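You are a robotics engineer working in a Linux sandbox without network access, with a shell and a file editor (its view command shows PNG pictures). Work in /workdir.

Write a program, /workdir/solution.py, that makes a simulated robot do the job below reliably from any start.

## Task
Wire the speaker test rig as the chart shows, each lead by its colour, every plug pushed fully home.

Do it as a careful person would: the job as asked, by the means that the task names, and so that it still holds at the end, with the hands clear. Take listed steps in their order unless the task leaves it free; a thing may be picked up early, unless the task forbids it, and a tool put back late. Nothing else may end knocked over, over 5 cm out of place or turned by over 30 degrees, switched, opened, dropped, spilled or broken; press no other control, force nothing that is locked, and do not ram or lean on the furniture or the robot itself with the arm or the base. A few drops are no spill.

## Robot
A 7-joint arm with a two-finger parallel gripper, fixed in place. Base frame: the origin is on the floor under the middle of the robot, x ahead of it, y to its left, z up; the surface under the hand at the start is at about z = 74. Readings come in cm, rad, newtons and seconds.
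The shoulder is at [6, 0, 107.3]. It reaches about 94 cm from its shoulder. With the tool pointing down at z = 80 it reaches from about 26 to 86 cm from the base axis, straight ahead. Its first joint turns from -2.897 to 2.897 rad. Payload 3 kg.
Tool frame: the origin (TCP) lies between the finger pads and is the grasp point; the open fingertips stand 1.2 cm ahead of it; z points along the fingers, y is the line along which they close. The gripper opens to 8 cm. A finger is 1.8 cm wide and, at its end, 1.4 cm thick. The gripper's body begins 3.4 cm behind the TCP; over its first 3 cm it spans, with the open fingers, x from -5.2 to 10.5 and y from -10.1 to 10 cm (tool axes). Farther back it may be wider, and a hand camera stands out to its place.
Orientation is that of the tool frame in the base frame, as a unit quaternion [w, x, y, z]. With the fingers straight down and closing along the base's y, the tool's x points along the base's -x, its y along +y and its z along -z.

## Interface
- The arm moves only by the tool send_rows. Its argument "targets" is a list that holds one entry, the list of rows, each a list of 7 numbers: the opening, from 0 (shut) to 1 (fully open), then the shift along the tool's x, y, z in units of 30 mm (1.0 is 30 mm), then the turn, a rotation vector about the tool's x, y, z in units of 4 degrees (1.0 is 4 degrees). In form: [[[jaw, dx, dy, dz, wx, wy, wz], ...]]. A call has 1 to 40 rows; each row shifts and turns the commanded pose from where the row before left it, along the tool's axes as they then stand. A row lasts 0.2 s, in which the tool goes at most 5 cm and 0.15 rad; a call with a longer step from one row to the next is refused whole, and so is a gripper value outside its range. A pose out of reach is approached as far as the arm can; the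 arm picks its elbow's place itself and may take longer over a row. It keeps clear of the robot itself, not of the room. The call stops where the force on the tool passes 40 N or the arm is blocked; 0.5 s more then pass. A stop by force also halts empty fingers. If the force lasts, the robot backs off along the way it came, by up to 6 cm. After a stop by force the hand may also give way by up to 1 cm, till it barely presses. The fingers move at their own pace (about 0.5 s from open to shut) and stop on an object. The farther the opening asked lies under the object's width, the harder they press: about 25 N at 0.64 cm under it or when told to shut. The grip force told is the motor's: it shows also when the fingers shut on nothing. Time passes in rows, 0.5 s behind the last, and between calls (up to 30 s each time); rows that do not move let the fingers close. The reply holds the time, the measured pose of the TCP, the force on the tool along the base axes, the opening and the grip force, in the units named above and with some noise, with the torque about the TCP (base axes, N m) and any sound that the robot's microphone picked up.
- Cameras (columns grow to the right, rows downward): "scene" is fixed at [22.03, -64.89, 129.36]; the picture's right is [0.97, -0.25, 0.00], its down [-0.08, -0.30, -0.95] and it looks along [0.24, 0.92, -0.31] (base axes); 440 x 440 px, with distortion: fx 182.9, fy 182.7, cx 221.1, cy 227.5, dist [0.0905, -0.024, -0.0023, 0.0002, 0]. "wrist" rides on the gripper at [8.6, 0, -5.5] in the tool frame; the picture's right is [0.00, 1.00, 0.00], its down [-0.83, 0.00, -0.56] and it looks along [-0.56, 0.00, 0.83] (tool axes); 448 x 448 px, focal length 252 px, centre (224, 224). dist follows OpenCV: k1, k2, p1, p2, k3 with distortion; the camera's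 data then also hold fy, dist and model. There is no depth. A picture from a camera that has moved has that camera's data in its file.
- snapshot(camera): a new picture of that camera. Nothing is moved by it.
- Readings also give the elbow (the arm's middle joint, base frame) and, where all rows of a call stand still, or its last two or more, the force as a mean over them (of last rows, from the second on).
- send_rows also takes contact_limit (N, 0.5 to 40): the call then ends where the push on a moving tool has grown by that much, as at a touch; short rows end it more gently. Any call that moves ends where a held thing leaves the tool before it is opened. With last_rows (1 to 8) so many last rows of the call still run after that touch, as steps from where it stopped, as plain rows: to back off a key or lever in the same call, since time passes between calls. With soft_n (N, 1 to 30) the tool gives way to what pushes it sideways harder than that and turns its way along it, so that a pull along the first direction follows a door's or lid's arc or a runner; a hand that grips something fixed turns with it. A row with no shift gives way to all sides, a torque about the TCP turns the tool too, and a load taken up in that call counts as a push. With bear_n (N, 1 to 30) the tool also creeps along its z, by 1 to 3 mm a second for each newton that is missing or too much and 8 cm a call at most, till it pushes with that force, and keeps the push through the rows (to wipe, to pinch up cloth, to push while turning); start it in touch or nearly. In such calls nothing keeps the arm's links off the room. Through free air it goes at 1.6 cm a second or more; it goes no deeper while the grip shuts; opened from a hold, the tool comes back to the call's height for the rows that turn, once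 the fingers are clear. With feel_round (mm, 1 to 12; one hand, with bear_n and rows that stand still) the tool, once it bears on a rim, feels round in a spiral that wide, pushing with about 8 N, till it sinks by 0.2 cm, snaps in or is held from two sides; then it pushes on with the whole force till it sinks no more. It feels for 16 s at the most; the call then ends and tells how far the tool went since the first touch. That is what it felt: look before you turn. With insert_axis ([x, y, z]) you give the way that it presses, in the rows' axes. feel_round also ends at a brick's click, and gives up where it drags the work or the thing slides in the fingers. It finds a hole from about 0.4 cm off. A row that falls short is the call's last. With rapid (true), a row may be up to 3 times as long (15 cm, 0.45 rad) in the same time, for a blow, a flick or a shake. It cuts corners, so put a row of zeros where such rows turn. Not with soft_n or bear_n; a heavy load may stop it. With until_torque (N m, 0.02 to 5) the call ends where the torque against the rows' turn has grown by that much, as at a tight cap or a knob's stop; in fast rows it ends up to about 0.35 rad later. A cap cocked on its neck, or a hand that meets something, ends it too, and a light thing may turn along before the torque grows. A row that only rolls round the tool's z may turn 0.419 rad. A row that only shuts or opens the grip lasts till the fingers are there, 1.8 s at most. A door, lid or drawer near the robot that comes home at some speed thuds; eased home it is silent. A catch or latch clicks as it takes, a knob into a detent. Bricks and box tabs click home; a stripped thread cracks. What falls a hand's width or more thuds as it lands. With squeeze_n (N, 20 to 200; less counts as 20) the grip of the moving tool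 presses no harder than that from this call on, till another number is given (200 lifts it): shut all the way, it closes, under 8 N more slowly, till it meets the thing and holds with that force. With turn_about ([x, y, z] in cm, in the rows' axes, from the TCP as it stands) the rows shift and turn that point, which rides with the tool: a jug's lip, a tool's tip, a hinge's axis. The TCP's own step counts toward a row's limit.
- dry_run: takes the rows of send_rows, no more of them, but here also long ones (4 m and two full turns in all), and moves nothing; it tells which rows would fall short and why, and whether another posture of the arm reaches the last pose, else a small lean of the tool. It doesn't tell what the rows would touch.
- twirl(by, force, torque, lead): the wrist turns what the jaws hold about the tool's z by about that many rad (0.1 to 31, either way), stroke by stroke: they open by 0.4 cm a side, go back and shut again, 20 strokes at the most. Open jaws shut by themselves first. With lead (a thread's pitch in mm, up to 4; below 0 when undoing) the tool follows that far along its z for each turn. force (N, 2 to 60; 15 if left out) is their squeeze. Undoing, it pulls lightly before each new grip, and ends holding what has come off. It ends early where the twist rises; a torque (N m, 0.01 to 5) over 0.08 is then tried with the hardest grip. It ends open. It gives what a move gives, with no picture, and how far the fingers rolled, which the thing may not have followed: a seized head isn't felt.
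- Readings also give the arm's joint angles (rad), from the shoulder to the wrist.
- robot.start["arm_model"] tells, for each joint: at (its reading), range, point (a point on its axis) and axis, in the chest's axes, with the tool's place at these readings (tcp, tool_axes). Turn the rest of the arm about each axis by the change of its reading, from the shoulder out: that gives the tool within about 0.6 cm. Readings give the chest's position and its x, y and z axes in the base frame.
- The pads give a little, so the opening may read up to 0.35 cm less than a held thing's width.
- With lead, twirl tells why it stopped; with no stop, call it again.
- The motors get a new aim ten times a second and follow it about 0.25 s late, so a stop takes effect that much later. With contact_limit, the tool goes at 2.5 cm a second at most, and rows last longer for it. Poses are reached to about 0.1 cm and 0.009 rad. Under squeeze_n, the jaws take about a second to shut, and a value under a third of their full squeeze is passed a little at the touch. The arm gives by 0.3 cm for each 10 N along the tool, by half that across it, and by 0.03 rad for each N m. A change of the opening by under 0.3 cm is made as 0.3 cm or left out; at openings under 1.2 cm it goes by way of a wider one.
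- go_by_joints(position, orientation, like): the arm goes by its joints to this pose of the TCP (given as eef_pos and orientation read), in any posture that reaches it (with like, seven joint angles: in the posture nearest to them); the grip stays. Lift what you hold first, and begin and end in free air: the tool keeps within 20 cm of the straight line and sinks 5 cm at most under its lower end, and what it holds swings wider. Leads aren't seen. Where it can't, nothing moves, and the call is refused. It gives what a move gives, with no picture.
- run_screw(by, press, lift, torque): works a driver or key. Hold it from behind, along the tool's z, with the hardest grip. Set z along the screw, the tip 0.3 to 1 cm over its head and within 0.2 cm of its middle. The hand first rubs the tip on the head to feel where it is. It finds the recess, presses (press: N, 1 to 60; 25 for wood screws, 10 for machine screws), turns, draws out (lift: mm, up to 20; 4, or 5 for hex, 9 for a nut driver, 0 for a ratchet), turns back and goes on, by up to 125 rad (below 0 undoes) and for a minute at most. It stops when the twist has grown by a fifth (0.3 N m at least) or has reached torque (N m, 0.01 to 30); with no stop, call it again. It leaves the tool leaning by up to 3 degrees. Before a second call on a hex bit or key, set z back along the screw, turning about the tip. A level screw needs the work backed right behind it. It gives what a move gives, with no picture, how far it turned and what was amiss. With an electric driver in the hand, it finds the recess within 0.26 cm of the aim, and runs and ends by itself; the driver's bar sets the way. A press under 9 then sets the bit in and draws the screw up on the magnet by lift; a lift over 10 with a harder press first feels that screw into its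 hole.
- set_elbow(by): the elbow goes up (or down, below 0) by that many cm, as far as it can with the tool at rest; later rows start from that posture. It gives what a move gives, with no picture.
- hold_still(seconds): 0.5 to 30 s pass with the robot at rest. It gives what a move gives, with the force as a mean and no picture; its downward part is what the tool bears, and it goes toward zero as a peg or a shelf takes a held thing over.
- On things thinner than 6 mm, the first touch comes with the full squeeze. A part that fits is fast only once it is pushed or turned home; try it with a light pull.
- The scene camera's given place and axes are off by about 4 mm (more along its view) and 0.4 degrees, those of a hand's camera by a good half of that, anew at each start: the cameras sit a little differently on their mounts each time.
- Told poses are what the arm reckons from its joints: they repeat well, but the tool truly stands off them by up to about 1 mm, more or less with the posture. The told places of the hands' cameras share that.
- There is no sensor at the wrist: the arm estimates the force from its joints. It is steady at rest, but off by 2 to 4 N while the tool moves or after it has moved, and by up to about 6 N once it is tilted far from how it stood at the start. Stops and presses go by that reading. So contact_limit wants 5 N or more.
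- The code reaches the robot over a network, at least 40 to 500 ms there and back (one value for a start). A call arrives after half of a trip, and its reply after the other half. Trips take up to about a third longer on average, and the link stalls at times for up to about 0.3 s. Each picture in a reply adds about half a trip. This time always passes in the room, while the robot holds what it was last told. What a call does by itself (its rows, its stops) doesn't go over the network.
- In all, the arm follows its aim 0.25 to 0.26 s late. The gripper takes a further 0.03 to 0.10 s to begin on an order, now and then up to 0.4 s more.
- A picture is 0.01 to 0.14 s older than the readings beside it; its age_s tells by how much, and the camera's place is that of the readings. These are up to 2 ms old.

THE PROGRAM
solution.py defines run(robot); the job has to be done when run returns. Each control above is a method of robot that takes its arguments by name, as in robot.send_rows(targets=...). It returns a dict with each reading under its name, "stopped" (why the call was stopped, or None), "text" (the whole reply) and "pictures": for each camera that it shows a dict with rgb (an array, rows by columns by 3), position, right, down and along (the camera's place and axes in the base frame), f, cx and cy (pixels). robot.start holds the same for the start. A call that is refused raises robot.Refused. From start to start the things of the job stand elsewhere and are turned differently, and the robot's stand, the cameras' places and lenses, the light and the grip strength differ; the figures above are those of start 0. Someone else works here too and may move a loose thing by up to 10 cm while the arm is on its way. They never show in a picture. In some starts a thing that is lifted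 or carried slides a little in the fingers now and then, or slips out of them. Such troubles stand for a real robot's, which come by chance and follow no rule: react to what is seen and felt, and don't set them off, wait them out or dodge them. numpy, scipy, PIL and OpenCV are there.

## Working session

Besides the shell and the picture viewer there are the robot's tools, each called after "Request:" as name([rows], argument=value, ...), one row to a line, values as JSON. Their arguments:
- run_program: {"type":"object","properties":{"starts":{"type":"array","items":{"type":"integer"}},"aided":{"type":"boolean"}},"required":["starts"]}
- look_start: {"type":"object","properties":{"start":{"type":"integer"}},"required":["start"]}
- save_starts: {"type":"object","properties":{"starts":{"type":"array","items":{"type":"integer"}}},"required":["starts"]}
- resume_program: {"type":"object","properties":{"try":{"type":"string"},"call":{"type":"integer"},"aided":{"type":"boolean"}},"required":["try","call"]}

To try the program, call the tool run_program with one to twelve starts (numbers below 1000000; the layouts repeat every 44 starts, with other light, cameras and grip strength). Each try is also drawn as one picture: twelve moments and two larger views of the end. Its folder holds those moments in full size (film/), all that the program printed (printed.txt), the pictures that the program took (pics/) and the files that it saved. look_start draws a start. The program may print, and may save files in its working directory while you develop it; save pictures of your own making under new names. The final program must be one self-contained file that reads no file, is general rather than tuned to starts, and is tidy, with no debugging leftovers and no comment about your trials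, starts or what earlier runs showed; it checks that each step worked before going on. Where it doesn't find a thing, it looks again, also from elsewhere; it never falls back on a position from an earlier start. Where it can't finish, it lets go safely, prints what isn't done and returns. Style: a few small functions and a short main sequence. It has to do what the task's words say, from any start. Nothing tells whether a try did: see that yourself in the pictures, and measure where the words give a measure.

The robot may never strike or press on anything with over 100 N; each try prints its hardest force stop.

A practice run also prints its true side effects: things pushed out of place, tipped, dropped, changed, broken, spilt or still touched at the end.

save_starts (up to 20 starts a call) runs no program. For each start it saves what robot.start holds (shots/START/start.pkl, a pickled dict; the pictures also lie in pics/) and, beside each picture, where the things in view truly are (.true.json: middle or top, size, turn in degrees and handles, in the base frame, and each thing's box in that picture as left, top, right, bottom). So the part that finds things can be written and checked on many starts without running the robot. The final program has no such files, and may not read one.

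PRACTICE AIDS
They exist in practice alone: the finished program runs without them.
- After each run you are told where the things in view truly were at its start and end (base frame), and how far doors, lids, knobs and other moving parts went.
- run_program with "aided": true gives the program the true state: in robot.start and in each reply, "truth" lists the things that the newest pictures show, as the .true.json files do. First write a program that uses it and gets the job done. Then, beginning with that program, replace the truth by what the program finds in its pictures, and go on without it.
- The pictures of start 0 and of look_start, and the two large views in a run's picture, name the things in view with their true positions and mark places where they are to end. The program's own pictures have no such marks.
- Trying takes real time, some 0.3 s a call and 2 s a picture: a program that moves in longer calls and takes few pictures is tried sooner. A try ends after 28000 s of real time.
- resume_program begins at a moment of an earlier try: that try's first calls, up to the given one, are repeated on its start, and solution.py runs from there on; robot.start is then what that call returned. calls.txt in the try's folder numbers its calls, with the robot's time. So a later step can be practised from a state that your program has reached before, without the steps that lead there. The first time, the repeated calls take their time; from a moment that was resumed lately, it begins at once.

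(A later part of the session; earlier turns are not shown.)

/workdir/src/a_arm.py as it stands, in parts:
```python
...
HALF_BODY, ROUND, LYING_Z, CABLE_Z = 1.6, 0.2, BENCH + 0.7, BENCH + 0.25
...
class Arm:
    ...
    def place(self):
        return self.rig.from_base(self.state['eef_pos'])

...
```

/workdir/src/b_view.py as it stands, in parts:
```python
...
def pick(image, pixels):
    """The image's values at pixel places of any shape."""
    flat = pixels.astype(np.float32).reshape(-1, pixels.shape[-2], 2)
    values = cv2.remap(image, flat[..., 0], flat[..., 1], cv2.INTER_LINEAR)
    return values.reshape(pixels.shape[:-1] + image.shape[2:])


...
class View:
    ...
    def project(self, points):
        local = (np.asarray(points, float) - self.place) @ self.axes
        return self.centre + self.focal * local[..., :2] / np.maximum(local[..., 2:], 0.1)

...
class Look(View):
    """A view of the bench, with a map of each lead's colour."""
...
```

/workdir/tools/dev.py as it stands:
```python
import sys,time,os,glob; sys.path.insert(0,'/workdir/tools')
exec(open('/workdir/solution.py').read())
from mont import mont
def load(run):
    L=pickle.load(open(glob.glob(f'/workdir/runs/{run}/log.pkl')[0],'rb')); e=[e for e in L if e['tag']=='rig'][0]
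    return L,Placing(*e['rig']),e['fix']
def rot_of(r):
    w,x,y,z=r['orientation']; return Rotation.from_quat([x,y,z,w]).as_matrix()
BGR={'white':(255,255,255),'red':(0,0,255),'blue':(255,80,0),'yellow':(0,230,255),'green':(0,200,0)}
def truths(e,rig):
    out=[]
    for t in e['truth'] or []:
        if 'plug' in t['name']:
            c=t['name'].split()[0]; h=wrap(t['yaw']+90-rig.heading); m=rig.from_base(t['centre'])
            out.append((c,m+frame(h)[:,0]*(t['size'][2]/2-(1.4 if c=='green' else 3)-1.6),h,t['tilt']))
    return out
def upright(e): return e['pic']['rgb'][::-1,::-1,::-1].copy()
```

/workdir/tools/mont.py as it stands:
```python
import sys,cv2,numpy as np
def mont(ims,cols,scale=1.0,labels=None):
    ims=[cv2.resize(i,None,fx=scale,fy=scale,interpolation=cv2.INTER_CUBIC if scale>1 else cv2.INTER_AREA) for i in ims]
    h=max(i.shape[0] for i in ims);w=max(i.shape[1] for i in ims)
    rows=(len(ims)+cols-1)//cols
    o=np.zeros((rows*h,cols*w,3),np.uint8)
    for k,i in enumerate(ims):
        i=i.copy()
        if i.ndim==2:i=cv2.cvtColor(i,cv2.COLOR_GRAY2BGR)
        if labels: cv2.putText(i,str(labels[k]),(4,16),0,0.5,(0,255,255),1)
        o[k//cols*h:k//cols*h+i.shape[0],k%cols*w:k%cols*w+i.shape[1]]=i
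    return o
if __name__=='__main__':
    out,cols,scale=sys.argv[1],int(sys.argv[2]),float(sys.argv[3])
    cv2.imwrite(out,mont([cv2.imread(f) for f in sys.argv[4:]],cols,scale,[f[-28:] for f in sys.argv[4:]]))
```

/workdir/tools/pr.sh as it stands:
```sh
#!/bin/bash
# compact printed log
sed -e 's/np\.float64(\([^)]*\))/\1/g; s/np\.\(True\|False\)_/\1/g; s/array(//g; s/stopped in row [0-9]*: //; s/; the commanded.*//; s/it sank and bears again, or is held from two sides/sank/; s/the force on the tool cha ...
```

View /workdir/v/a.png

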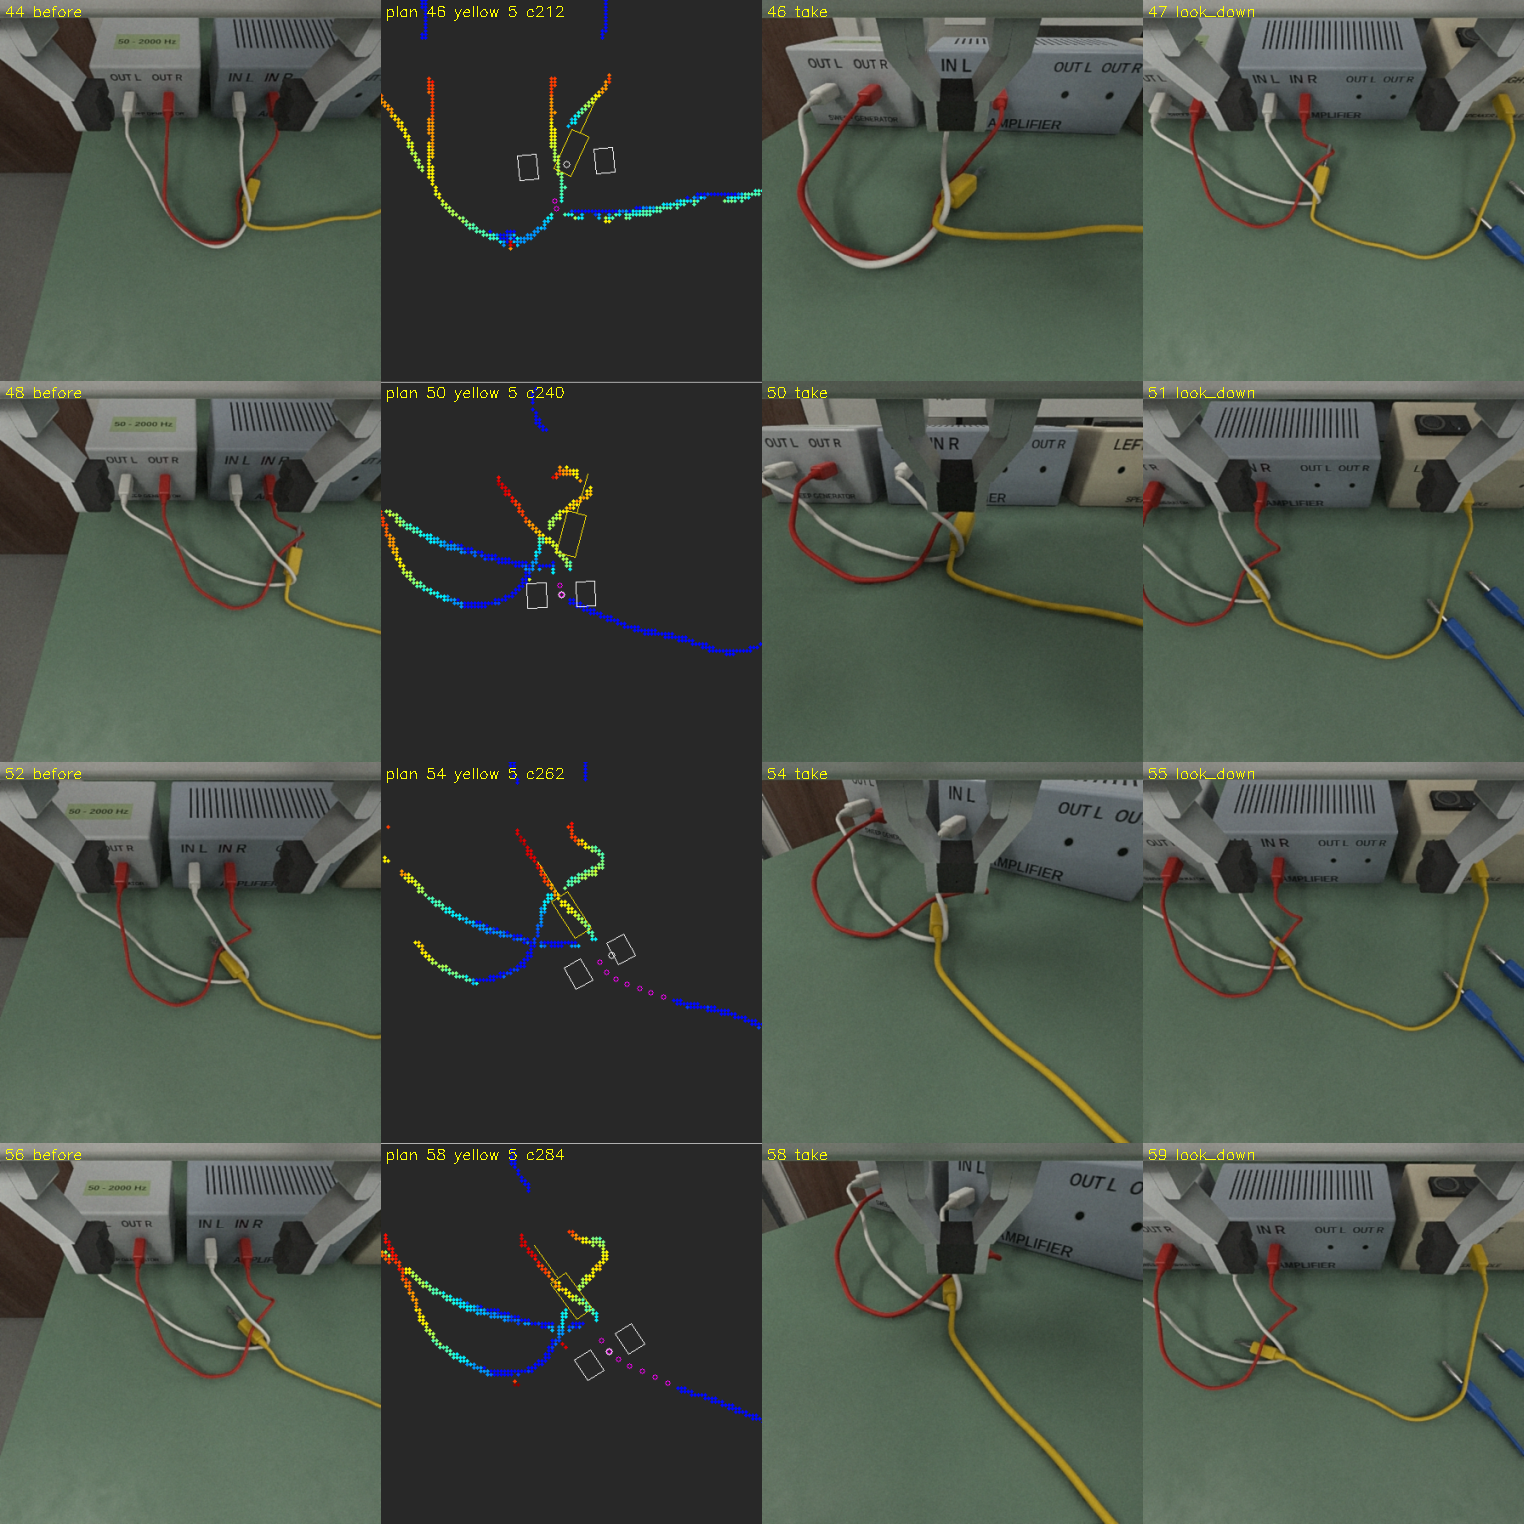

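View /workdir/runs/015_start11/film.png

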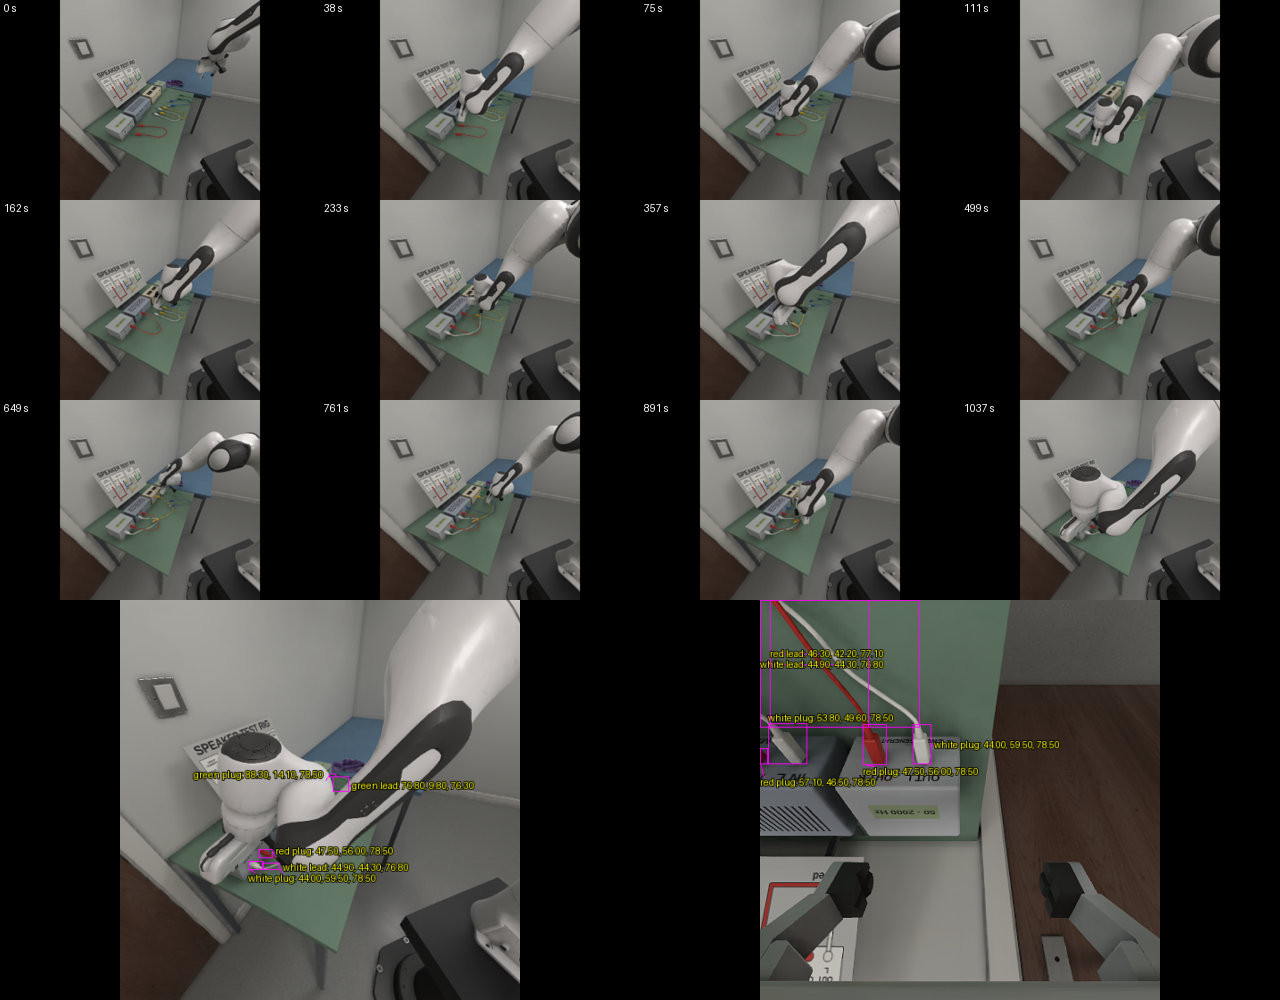

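```bash
cd /workdir && cat > tools/seq.py <<'E'
"""seq.py run from to [tag]: montage of pictures"""
import os
if os.path.exists("/workdir/v/a.png"): os.remove("/workdir/v/a.png")
exec(open('/workdir/tools/dev.py').read())
L,rig,fix=load(sys.argv[1]); a,b=int(sys.argv[2]),int(sys.argv[3]); tag=sys.argv[4] if len(sys.argv)>4 else ''
ks=[k for k in range(a,min(b+1,len(L))) if 'pic' in L[k] and tag in L[k]['tag']]
cv2.imwrite('/workdir/v/a.png',mont([upright(L[k]) for k in ks],5,0.68,[f"{k} {L[k]['tag']} c{L[k]['call']}" for k in ks]))
E
python3 tools/seq.py 015_start11 10 44 look_down
```

```text
(no output)
```

View /workdir/v/a.png

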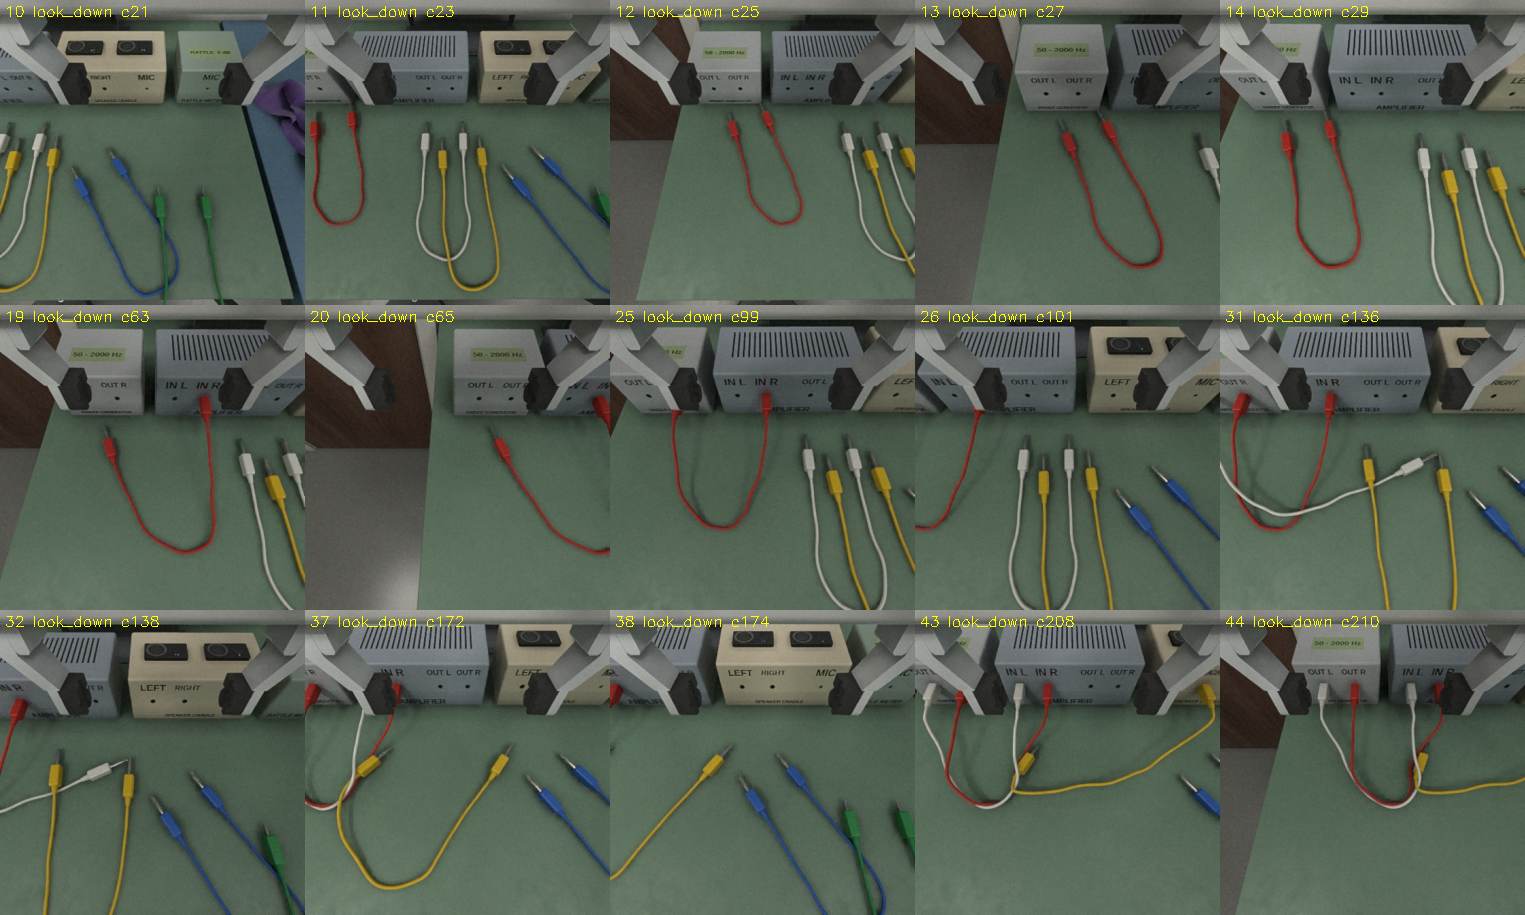

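```bash
cd /workdir && ls shots | tr '\n' ' '; ls shots/11 shots/11/pics 2>/dev/null; cat > /tmp/m.py <<'E'
exec(open('/workdir/tools/dev.py').read())
print=real_print
import json
for d in sorted(glob.glob('/workdir/runs/015*'))+sorted(glob.glob('/workdir/runs/013*')):
    run=d.split('/')[-1]; s=run.split('start')[1]
    L,rig,fix=load(run)
    S={}
    for f in glob.glob(f'/workdir/shots/{s}/**/*.true.json',recursive=True):
        T=json.load(open(f)); T=T if isinstance(T,list) else T.get('things',T)
        for c,p,h,t in truths({'truth':T},rig): S[(c,tuple(p[:2].round(0)))]=h
    now={}
    for e in L[:13]:
        if e['tag']=='look_down':
            for c,p,h,t in truths(e,rig): now[(c,tuple(p[:2].round(0)))]=h
    f=lambda D:' '.join(f"{c[0]}({p[0]:.0f},{p[1]:.0f},{h:.0f})" for (c,p),h in sorted(D.items(),key=lambda k:-k[0][1][1]))
    print(run,'\n  start',f(S),'\n  seen ',f(now))
E
python3 /tmp/m.py
```

```text
0 1 10 11 12 13 14 15 16 17 18 19 2 20 21 22 23 24 25 26 27 28 29 3 30 31 32 33 34 35 36 37 38 39 4 40 41 42 43 44 45 46 47 5 6 7 8 9 shots/11:
pics
start.pkl

shots/11/pics:
000_scene.json
000_scene.png
000_scene.true.json
000_wrist.json
000_wrist.png
000_wrist.true.json
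015_start10 
  start r(-10,3,8) r(-9,-4,8) w(-10,-12,-9) w(-11,-19,-9) y(-5,-28,-29) y(-8,-34,-29) b(-13,-41,-4) b(-14,-48,-4) g(-3,-59,-7) g(-4,-66,-7) 
  seen  r(-10,3,8) r(-9,-4,8) w(-10,-12,-9) w(-11,-19,-9) y(-5,-28,-29) y(-8,-34,-29) b(-13,-41,-4) b(-14,-48,-4) g(-3,-59,-7) g(-4,-66,-7)
015_start11 
  start r(-7,-3,19) r(-4,-10,19) w(-10,-25,-0) y(-13,-28,4) w(-9,-32,-0) y(-13,-35,4) b(-18,-41,34) b(-14,-47,35) g(-21,-54,5) g(-21,-61,1) 
  seen  r(-7,-3,19) r(-4,-10,19) w(-10,-25,-0) y(-13,-28,4) w(-9,-32,-0) y(-13,-35,4) b(-18,-41,34) b(-14,-47,35) g(-21,-54,5) g(-21,-61,1)
015_start12 
  start r(-5,-1,-9) r(-6,-8,-9) w(-10,-15,-5) w(-10,-22,-5) y(-5,-29,-9) y(-6,-36,-9) b(-19,-40,4) b(-19,-46,4) g(-16,-57,-8) g(-17,-64,-8) 
  seen  r(-5,-1,-9) r(-6,-8,-9) w(-10,-15,-5) w(-10,-22,-5) y(-5,-29,-9) y(-6,-36,-9) b(-19,-40,4) b(-19,-46,4) g(-16,-57,-8) g(-17,-64,-8)
015_start13 
  start r(-21,-10,5) w(-6,-15,-36) r(-20,-17,5) w(-10,-21,-36) y(-13,-28,-26) y(-16,-34,-26) b(-10,-41,-0) b(-10,-48,-0) g(-11,-55,-18) 
  seen  r(-21,-10,5) w(-6,-15,-36) r(-20,-17,5) w(-10,-21,-36) y(-13,-28,-26) y(-16,-34,-26) b(-10,-41,-0) b(-10,-48,-0) g(-11,-55,-18) g(-13,-61,-18)
015_start14 
  start r(-5,5,4) r(-5,-2,4) w(-11,-16,5) w(-11,-23,5) y(-5,-29,4) y(-5,-36,4) b(-7,-44,5) g(-17,-46,16) b(-7,-51,-0) g(-15,-53,12) 
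  seen  r(-5,5,4) r(-5,-2,4) w(-11,-16,5) w(-11,-23,5) y(-5,-29,4) y(-5,-36,4) b(-7,-44,5) g(-17,-46,16) b(-7,-51,-0) g(-15,-53,12)
015_start15 
  start r(-9,-0,-10) r(-10,-7,-10) w(-13,-14,28) w(-10,-20,28) y(-11,-33,12) y(-9,-40,13) b(-20,-41,37) b(-16,-47,40) g(-5,-49,5) g(-4,-56,5) 
  seen  r(-9,-0,-10) r(-10,-7,-10) w(-13,-14,28) w(-10,-20,28) y(-11,-33,12) y(-9,-40,13) b(-20,-41,37) b(-16,-47,40) g(-5,-49,5) g(-4,-56,5)
015_start19 
  start r(-11,2,-15) r(-13,-5,-15) w(-9,-14,-22) w(-12,-21,-22) y(-8,-29,-2) y(-9,-36,-2) b(-14,-40,-9) b(-16,-47,-9) g(-9,-57,-37) g(-14,-63,-37) 
  seen  r(-11,2,-15) r(-13,-5,-15) w(-9,-14,-22) w(-12,-21,-22) y(-8,-29,-2) y(-9,-36,-2) b(-14,-40,-9) b(-16,-47,-9) g(-9,-57,-37) g(-14,-63,-37)
015_start21 
  start r(-5,-4,-11) r(-6,-11,-11) w(-5,-16,-7) w(-5,-23,-7) y(-14,-29,12) y(-12,-36,16) b(-16,-42,-31) b(-20,-48,-29) 
  seen  r(-5,-4,-11) r(-6,-11,-11) w(-5,-16,-7) w(-5,-23,-7) y(-14,-29,12) y(-12,-36,16) b(-16,-42,-31) b(-20,-48,-29) g(-10,-56,-13) g(-12,-63,-13)
015_start22 
  start w(-11,-17,-24) w(-14,-23,-24) y(-4,-32,-14) y(-6,-39,-14) b(-10,-43,0) b(-10,-50,0) g(-11,-60,7) g(-10,-66,7) 
  seen  r(-6,4,0) r(-6,-3,0) w(-11,-17,-24) w(-14,-23,-24) y(-4,-32,-14) y(-6,-39,-14) b(-10,-43,0) b(-10,-50,0) g(-11,-60,7) g(-10,-66,7)
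015_start24 
  start r(-8,-4,-5) r(-8,-11,-5) w(-9,-25,-5) y(-9,-28,0) w(-10,-32,-6) y(-9,-35,0) b(-18,-42,23) b(-15,-49,24) g(-9,-56,-22) g(-11,-62,-22) 
  seen  r(-8,-4,-5) r(-8,-11,-5) w(-9,-25,-5) y(-9,-28,0) w(-10,-32,-6) y(-9,-35,0) b(-18,-42,23) b(-15,-49,24) g(-9,-56,-22) g(-11,-62,-22)
015_start3 
  start r(-18,-12,1) w(-6,-16,2) r(-17,-19,0) w(-6,-23,2) y(-13,-28,23) y(-11,-34,24) b(-10,-40,-26) b(-14,-47,-28) g(-17,-53,14) g(-15,-59,14) 
  seen  r(-18,-12,1) w(-6,-16,2) r(-17,-19,0) w(-6,-23,2) y(-13,-28,23) y(-11,-34,24) b(-10,-40,-26) b(-14,-47,-28) g(-17,-53,14) g(-15,-59,14)
015_start9 
  start r(-10,-0,-12) r(-11,-7,-12) w(-8,-17,25) w(-5,-24,25) y(-9,-31,20) y(-6,-38,20) b(-19,-41,20) g(-7,-44,11) b(-16,-48,22) g(-5,-50,11) 
  seen  r(-10,-0,-12) r(-11,-7,-12) w(-8,-17,25) w(-5,-24,25) y(-9,-31,20) y(-6,-38,20) b(-19,-41,20) g(-7,-44,11) b(-16,-48,22) g(-5,-50,11)
013_start13 
  start r(-21,-10,5) w(-6,-15,-36) r(-20,-17,5) w(-10,-21,-36) y(-13,-28,-26) y(-16,-34,-26) b(-10,-41,-0) b(-10,-48,-0) g(-11,-55,-18) 
  seen  r(-21,-10,5) w(-6,-15,-36) r(-20,-17,5) w(-10,-21,-36) y(-13,-28,-26) y(-16,-34,-26) b(-10,-41,-0) b(-10,-48,-0) g(-11,-55,-18) g(-13,-61,-18)
013_start16 
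  start r(-16,-4,-30) r(-19,-10,-30) w(-6,-14,-33) w(-10,-19,-33) y(-16,-28,24) y(-15,-35,21) b(-12,-45,-25) b(-16,-51,-23) g(-12,-58,19) g(-10,-64,19) 
  seen  r(-16,-4,-30) r(-19,-10,-30) w(-6,-14,-33) w(-10,-19,-33) y(-16,-28,24) y(-15,-35,21) b(-12,-45,-25) b(-16,-51,-23) g(-12,-58,19) g(-10,-64,19)
013_start2 
  start r(-13,-2,-9) r(-14,-9,-9) w(-11,-14,-11) w(-13,-20,-18) y(-9,-27,-31) y(-13,-33,-33) b(-7,-45,-17) b(-10,-52,-17) g(-4,-58,-24) g(-7,-64,-24) 
  seen  r(-13,-2,-9) r(-14,-9,-9) w(-11,-14,-11) w(-13,-20,-18) y(-9,-27,-31) y(-13,-33,-33) b(-7,-45,-17) b(-10,-52,-17) g(-4,-58,-24) g(-7,-64,-24)
013_start26 
  start r(-9,2,5) r(-8,-5,5) w(-10,-14,20) w(-7,-21,20) y(-15,-29,28) y(-13,-35,21) b(-11,-40,-20) b(-13,-46,-21) g(-3,-54,-6) g(-4,-61,-6) 
  seen  r(-9,2,5) r(-8,-5,5) w(-10,-14,20) w(-7,-21,20) y(-15,-29,28) y(-13,-35,21) b(-11,-40,-20) b(-13,-46,-21) g(-3,-54,-6) g(-4,-61,-6)
013_start5 
  start r(-11,-2,-9) r(-12,-9,-9) w(-15,-15,16) w(-13,-22,16) y(-15,-31,27) y(-12,-37,27) b(-10,-43,12) b(-8,-50,12) g(-13,-59,3) g(-13,-66,3) 
  seen  r(-11,-2,-9) r(-12,-9,-9) w(-15,-15,16) w(-13,-22,16) y(-15,-31,27) y(-12,-37,27) b(-10,-43,12) b(-8,-50,12) g(-13,-59,3) g(-13,-66,3)
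013_start7 
  start w(-12,-25,4) y(-10,-28,-1) w(-10,-32,3) y(-11,-35,-3) b(-14,-39,-0) b(-14,-46,-0) g(-11,-58,12) g(-10,-64,12) 
  seen  r(-8,-6,34) r(-4,-11,34) w(-12,-25,4) y(-10,-28,-1) w(-10,-32,3) y(-11,-35,-3) b(-14,-39,-0) b(-14,-46,-0) g(-11,-58,12) g(-10,-64,12)
```

```bash
cd /workdir && cat > /tmp/m.py <<'E'
exec(open('/workdir/tools/dev.py').read())
print=real_print
def top(L,rig,fix,ks):
    S=8; xs=np.arange(2,-42,-1/S); ys=np.arange(12,-74,-1/S)
    G=np.stack(np.meshgrid(xs,ys,CABLE_Z,indexing='ij'),-1)[:,:,0]
    best=np.full(G.shape[:2],1e9); out=np.zeros(G.shape[:2]+(3,),np.uint8)
    for k in ks:
        l=Look(L[k]['pic'],fix,rig); px=l.project(G); d=np.abs(G[...,1]-l.place[1])
        ok=(px>1).all(-1)&(px<446).all(-1)&(d<best); best[ok]=d[ok]; out[ok]=pick(l.rgb,px)[ok][:,::-1]
    return out
ims=[]
for run in sys.argv[1:]:
    L,rig,fix=load(run); ks=[k for k in range(14) if L[k]['tag']=='look_down'][:3]
    im=top(L,rig,fix,ks); cv2.putText(im,run,(5,20),0,0.6,(0,255,255),1); ims.append(im)
if len(ims)%2: ims.append(ims[0]*0)
cv2.imwrite('/workdir/v/a.png',np.vstack([np.hstack(ims[i:i+2]) for i in range(0,len(ims),2)]))
E
cp /tmp/m.py tools/top.py; python3 tools/top.py 013_start7 015_start24 015_start11 015_start3 015_start13 015_start14 015_start9 015_start15; python3 tools/sum.py 01[35] | grep '^#' | sed 's/ .*| order/ order/'
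```

```text
# order 0213
# order 10237454689
# order 1302754689
# order 02315744689
# order 31002547689
# order 31024677589
# order 0231467555555895
# order 310275555598465555
# order 31027544689
# order 0123754689
# order 02315476988
# order 1023985746
# order 3102547689
# order 0231547689
# order 031111112547689111
# order 31022574689
# order 13027544689
# order 31029857446
```

View /workdir/v/a.png

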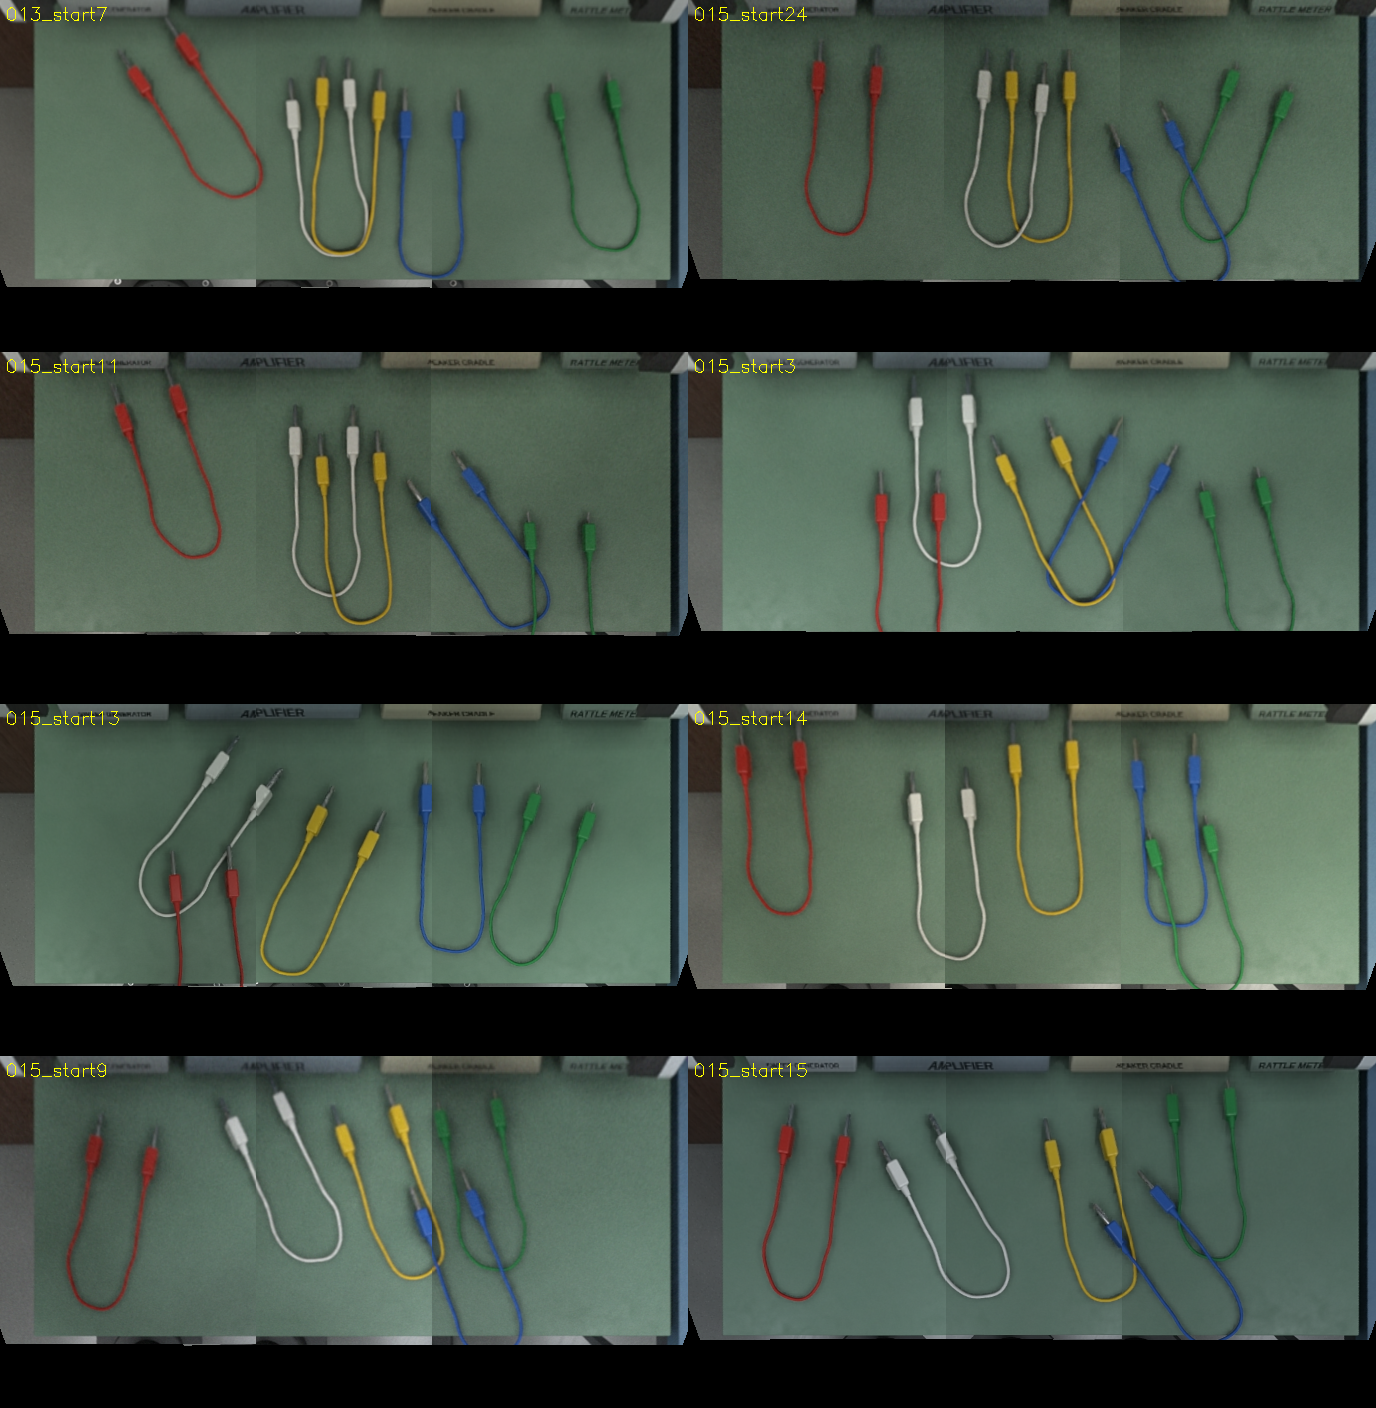

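```bash
cd /workdir && for r in 015_start10 015_start22; do bash tools/pr.sh $r | cut -c1-170 | awk '/^==/{p=($3=="yellow"&&$4==5&&"'$r'"=="015_start10")||($3=="red"&&$4==1&&"'$r'"=="015_start22")} p' | grep -v "truth\|above\|hole\|held\|feel\|depth\| gap\|NOT PL" | head -40; done
```

```text
== 59 yellow 5 [ -4.6 -28.4 74.7 -14.9 2. 0.3] cost 0.39 at [-0.9 0. 0.9] head -5 tilt 15 w 3.3 side 0.0 fit
 [291] stop in ['move', 'take', 'work_on', 'plug_in_loose_ends']: contact
 short 1.82
== 63 yellow 5 [ -4.6 -28.4 74.7 -14.3 1.8 -3. ] cost 0.34 at [-0.9 0. 0.9] head -4 tilt 15 w 3.3 side 0.0 fit
 [307] stop in ['move', 'creep', 'take', 'work_on']: contact
 short 1.32
 [310] stop in ['move', 'creep', 'let_go', 'work_on']: contact
 [311] stop in ['move', 'creep', 'withdraw', 'work_on']: contact
 hooked [ -6.7 -28.7 79.9]
== 67 yellow 5 [ -4.6 -28.4 74.7 -14.3 1.7 -3.7] cost 0.40 at [-0.9 0. 0.9] head -4 tilt 15 w 3.3 side -1.0 fit
 [325] stop in ['move', 'creep', 'take', 'work_on']: contact
 short 1.65
== 71 yellow 5 [ -4.6 -28.4 74.8 -14.9 1.7 -1.3] cost 0.47 at [-0.9 -0. 0.9] head -5 tilt 15 w 3.3 side 0.0 fit
 [340] stop in ['move', 'take', 'work_on', 'plug_in_loose_ends']: contact
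 short 1.77
== 75 yellow 5 [ -4.6 -28.4 74.7 -14.8 1.5 -2.1] cost 0.47 at [-0.5 -0. 0.9] head 5 tilt 20 w 3.7 side -1.0 fit
 [356] stop in ['move', 'creep', 'take', 'work_on']: contact
 short 1.32
== 79 yellow 5 [ -4.6 -28.4 74.7 -14.5 2. -2.4] cost 0.42 at [-0.9 -0. 0.9] head -4 tilt 15 w 2.6 side 0.0 fit
 [372] stop in ['move', 'creep', 'take', 'work_on']: contact
 short 1.45
== 95 yellow 5 [ -4.6 -28.4 74.7 -15.1 2.1 -0.8] cost 0.50 at [-0.5 -0. 0.9] head 5 tilt 20 w 3.0 side -1.0 fit
 short 0.28
 opening 1.31 force 25
 push 26.8, past home 0.12
All ten plugs are home.
calls 498 pictures 89 time 796.8
== 28 red 1 [-5.9 3.2 74.7 37.4 1.7 -3. ] cost 0.46 at [-0.5 -0. 0.9] head 17 tilt 15 w 3.7 side 0.0 fit
 [109] stop in ['move', 'creep', 'take', 'work_on']: contact
 short 1.42
== 32 red 1 [-5.9 3.2 74.7 37.5 2.2 -3. ] cost 0.36 at [-0.5 0.2 0.9] head 18 tilt 15 w 3.0 side 0.0 fit
 [125] stop in ['move', 'creep', 'take', 'work_on']: contact
 short 1.20
== 36 red 1 [-6. 3.2 74.7 37.6 2.3 -3.8] cost 0.41 at [-0.9 0.2 0.9] head 28 tilt 15 w 2.6 side 0.0 fit
 [141] stop in ['move', 'creep', 'take', 'work_on']: contact
 short 1.06
== 40 red 1 [-5.9 3.2 74.7 37.6 2.7 -3.2] cost 0.39 at [-0.9 -0. 0.9] head 28 tilt 15 w 3.3 side 0.0 fit
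 [157] stop in ['move', 'creep', 'take', 'work_on']: contact
 short 1.42
== 44 red 1 [-6. 3.2 74.8 37.6 1.6 -3.1] cost 0.36 at [-0.9 -0. 0.9] head 28 tilt 15 w 3.3 side 0.0 fit
 [173] stop in ['move', 'creep', 'take', 'work_on']: contact
 short 1.33
== 48 red 1 [-6. 3.2 74.7 37.4 2.4 -2.7] cost 0.44 at [-0.5 -0. 0.9] head 17 tilt 15 w 3.0 side -1.0 fit
 [188] stop in ['move', 'take', 'work_on', 'plug_in_loose_ends']: contact
 short 1.76
== 94 red 1 [-5.9 3.1 74.7 41.4 1.6 -5.4] cost 0.39 at [-0.5 -0. 0.9] head 21 tilt 15 w 3.0 side -1.0 fit
 [453] stop in ['move', 'take', 'work_on', 'plug_in_loose_ends']: contact
 short 1.75
== 98 red 1 [-5.9 3.1 74.7 41.6 2.3 -5.5] cost 0.46 at [-0.9 -0. 0.9] head 32 tilt 20 w 2.6 side -1.0 fit
 [468] stop in ['move', 'take', 'work_on', 'plug_in_loose_ends']: contact
 short 1.74
 [471] stop in ['move', 'creep', 'let_go', 'work_on']: contact
 [472] stop in ['move', 'creep', 'withdraw', 'work_on']: contact
 hooked [-7.9 1.9 80. ]
== 102 red 1 [-5.9 3.1 74.7 41.7 2.4 -6.1] cost 0.46 at [-0.5 0. 0.9] head 12 tilt 15 w 4.3 side -1.0 fit
 short 0.13
 opening 1.29 force 39
 push 25.9, past home 0.13
All ten plugs are home.
calls 526 pictures 94 time 925.3
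```

```bash
cd /workdir && python3 tools/show.py 015_start10 59 63 && cp v/a.png /tmp/a1.png && python3 tools/show.py 015_start22 28 36 && python3 -c "
import cv2,numpy as np
cv2.imwrite('/workdir/v/a.png',np.vstack([cv2.imread('/tmp/a1.png'),cv2.imread('/workdir/v/a.png')]))"; sed -n '289,292p;305,312p' runs/015_start10/calls.txt | cut -c1-260
```

```text
289 455.0 s snapshot
290 458.0 s send_rows
291 459.0 s send_rows
292 459.8 s send_rows
305 484.5 s send_rows
306 485.8 s send_rows
307 487.2 s send_rows
308 488.0 s send_rows
309 490.9 s send_rows
310 493.2 s send_rows
311 494.6 s send_rows
312 496.2 s send_rows
```

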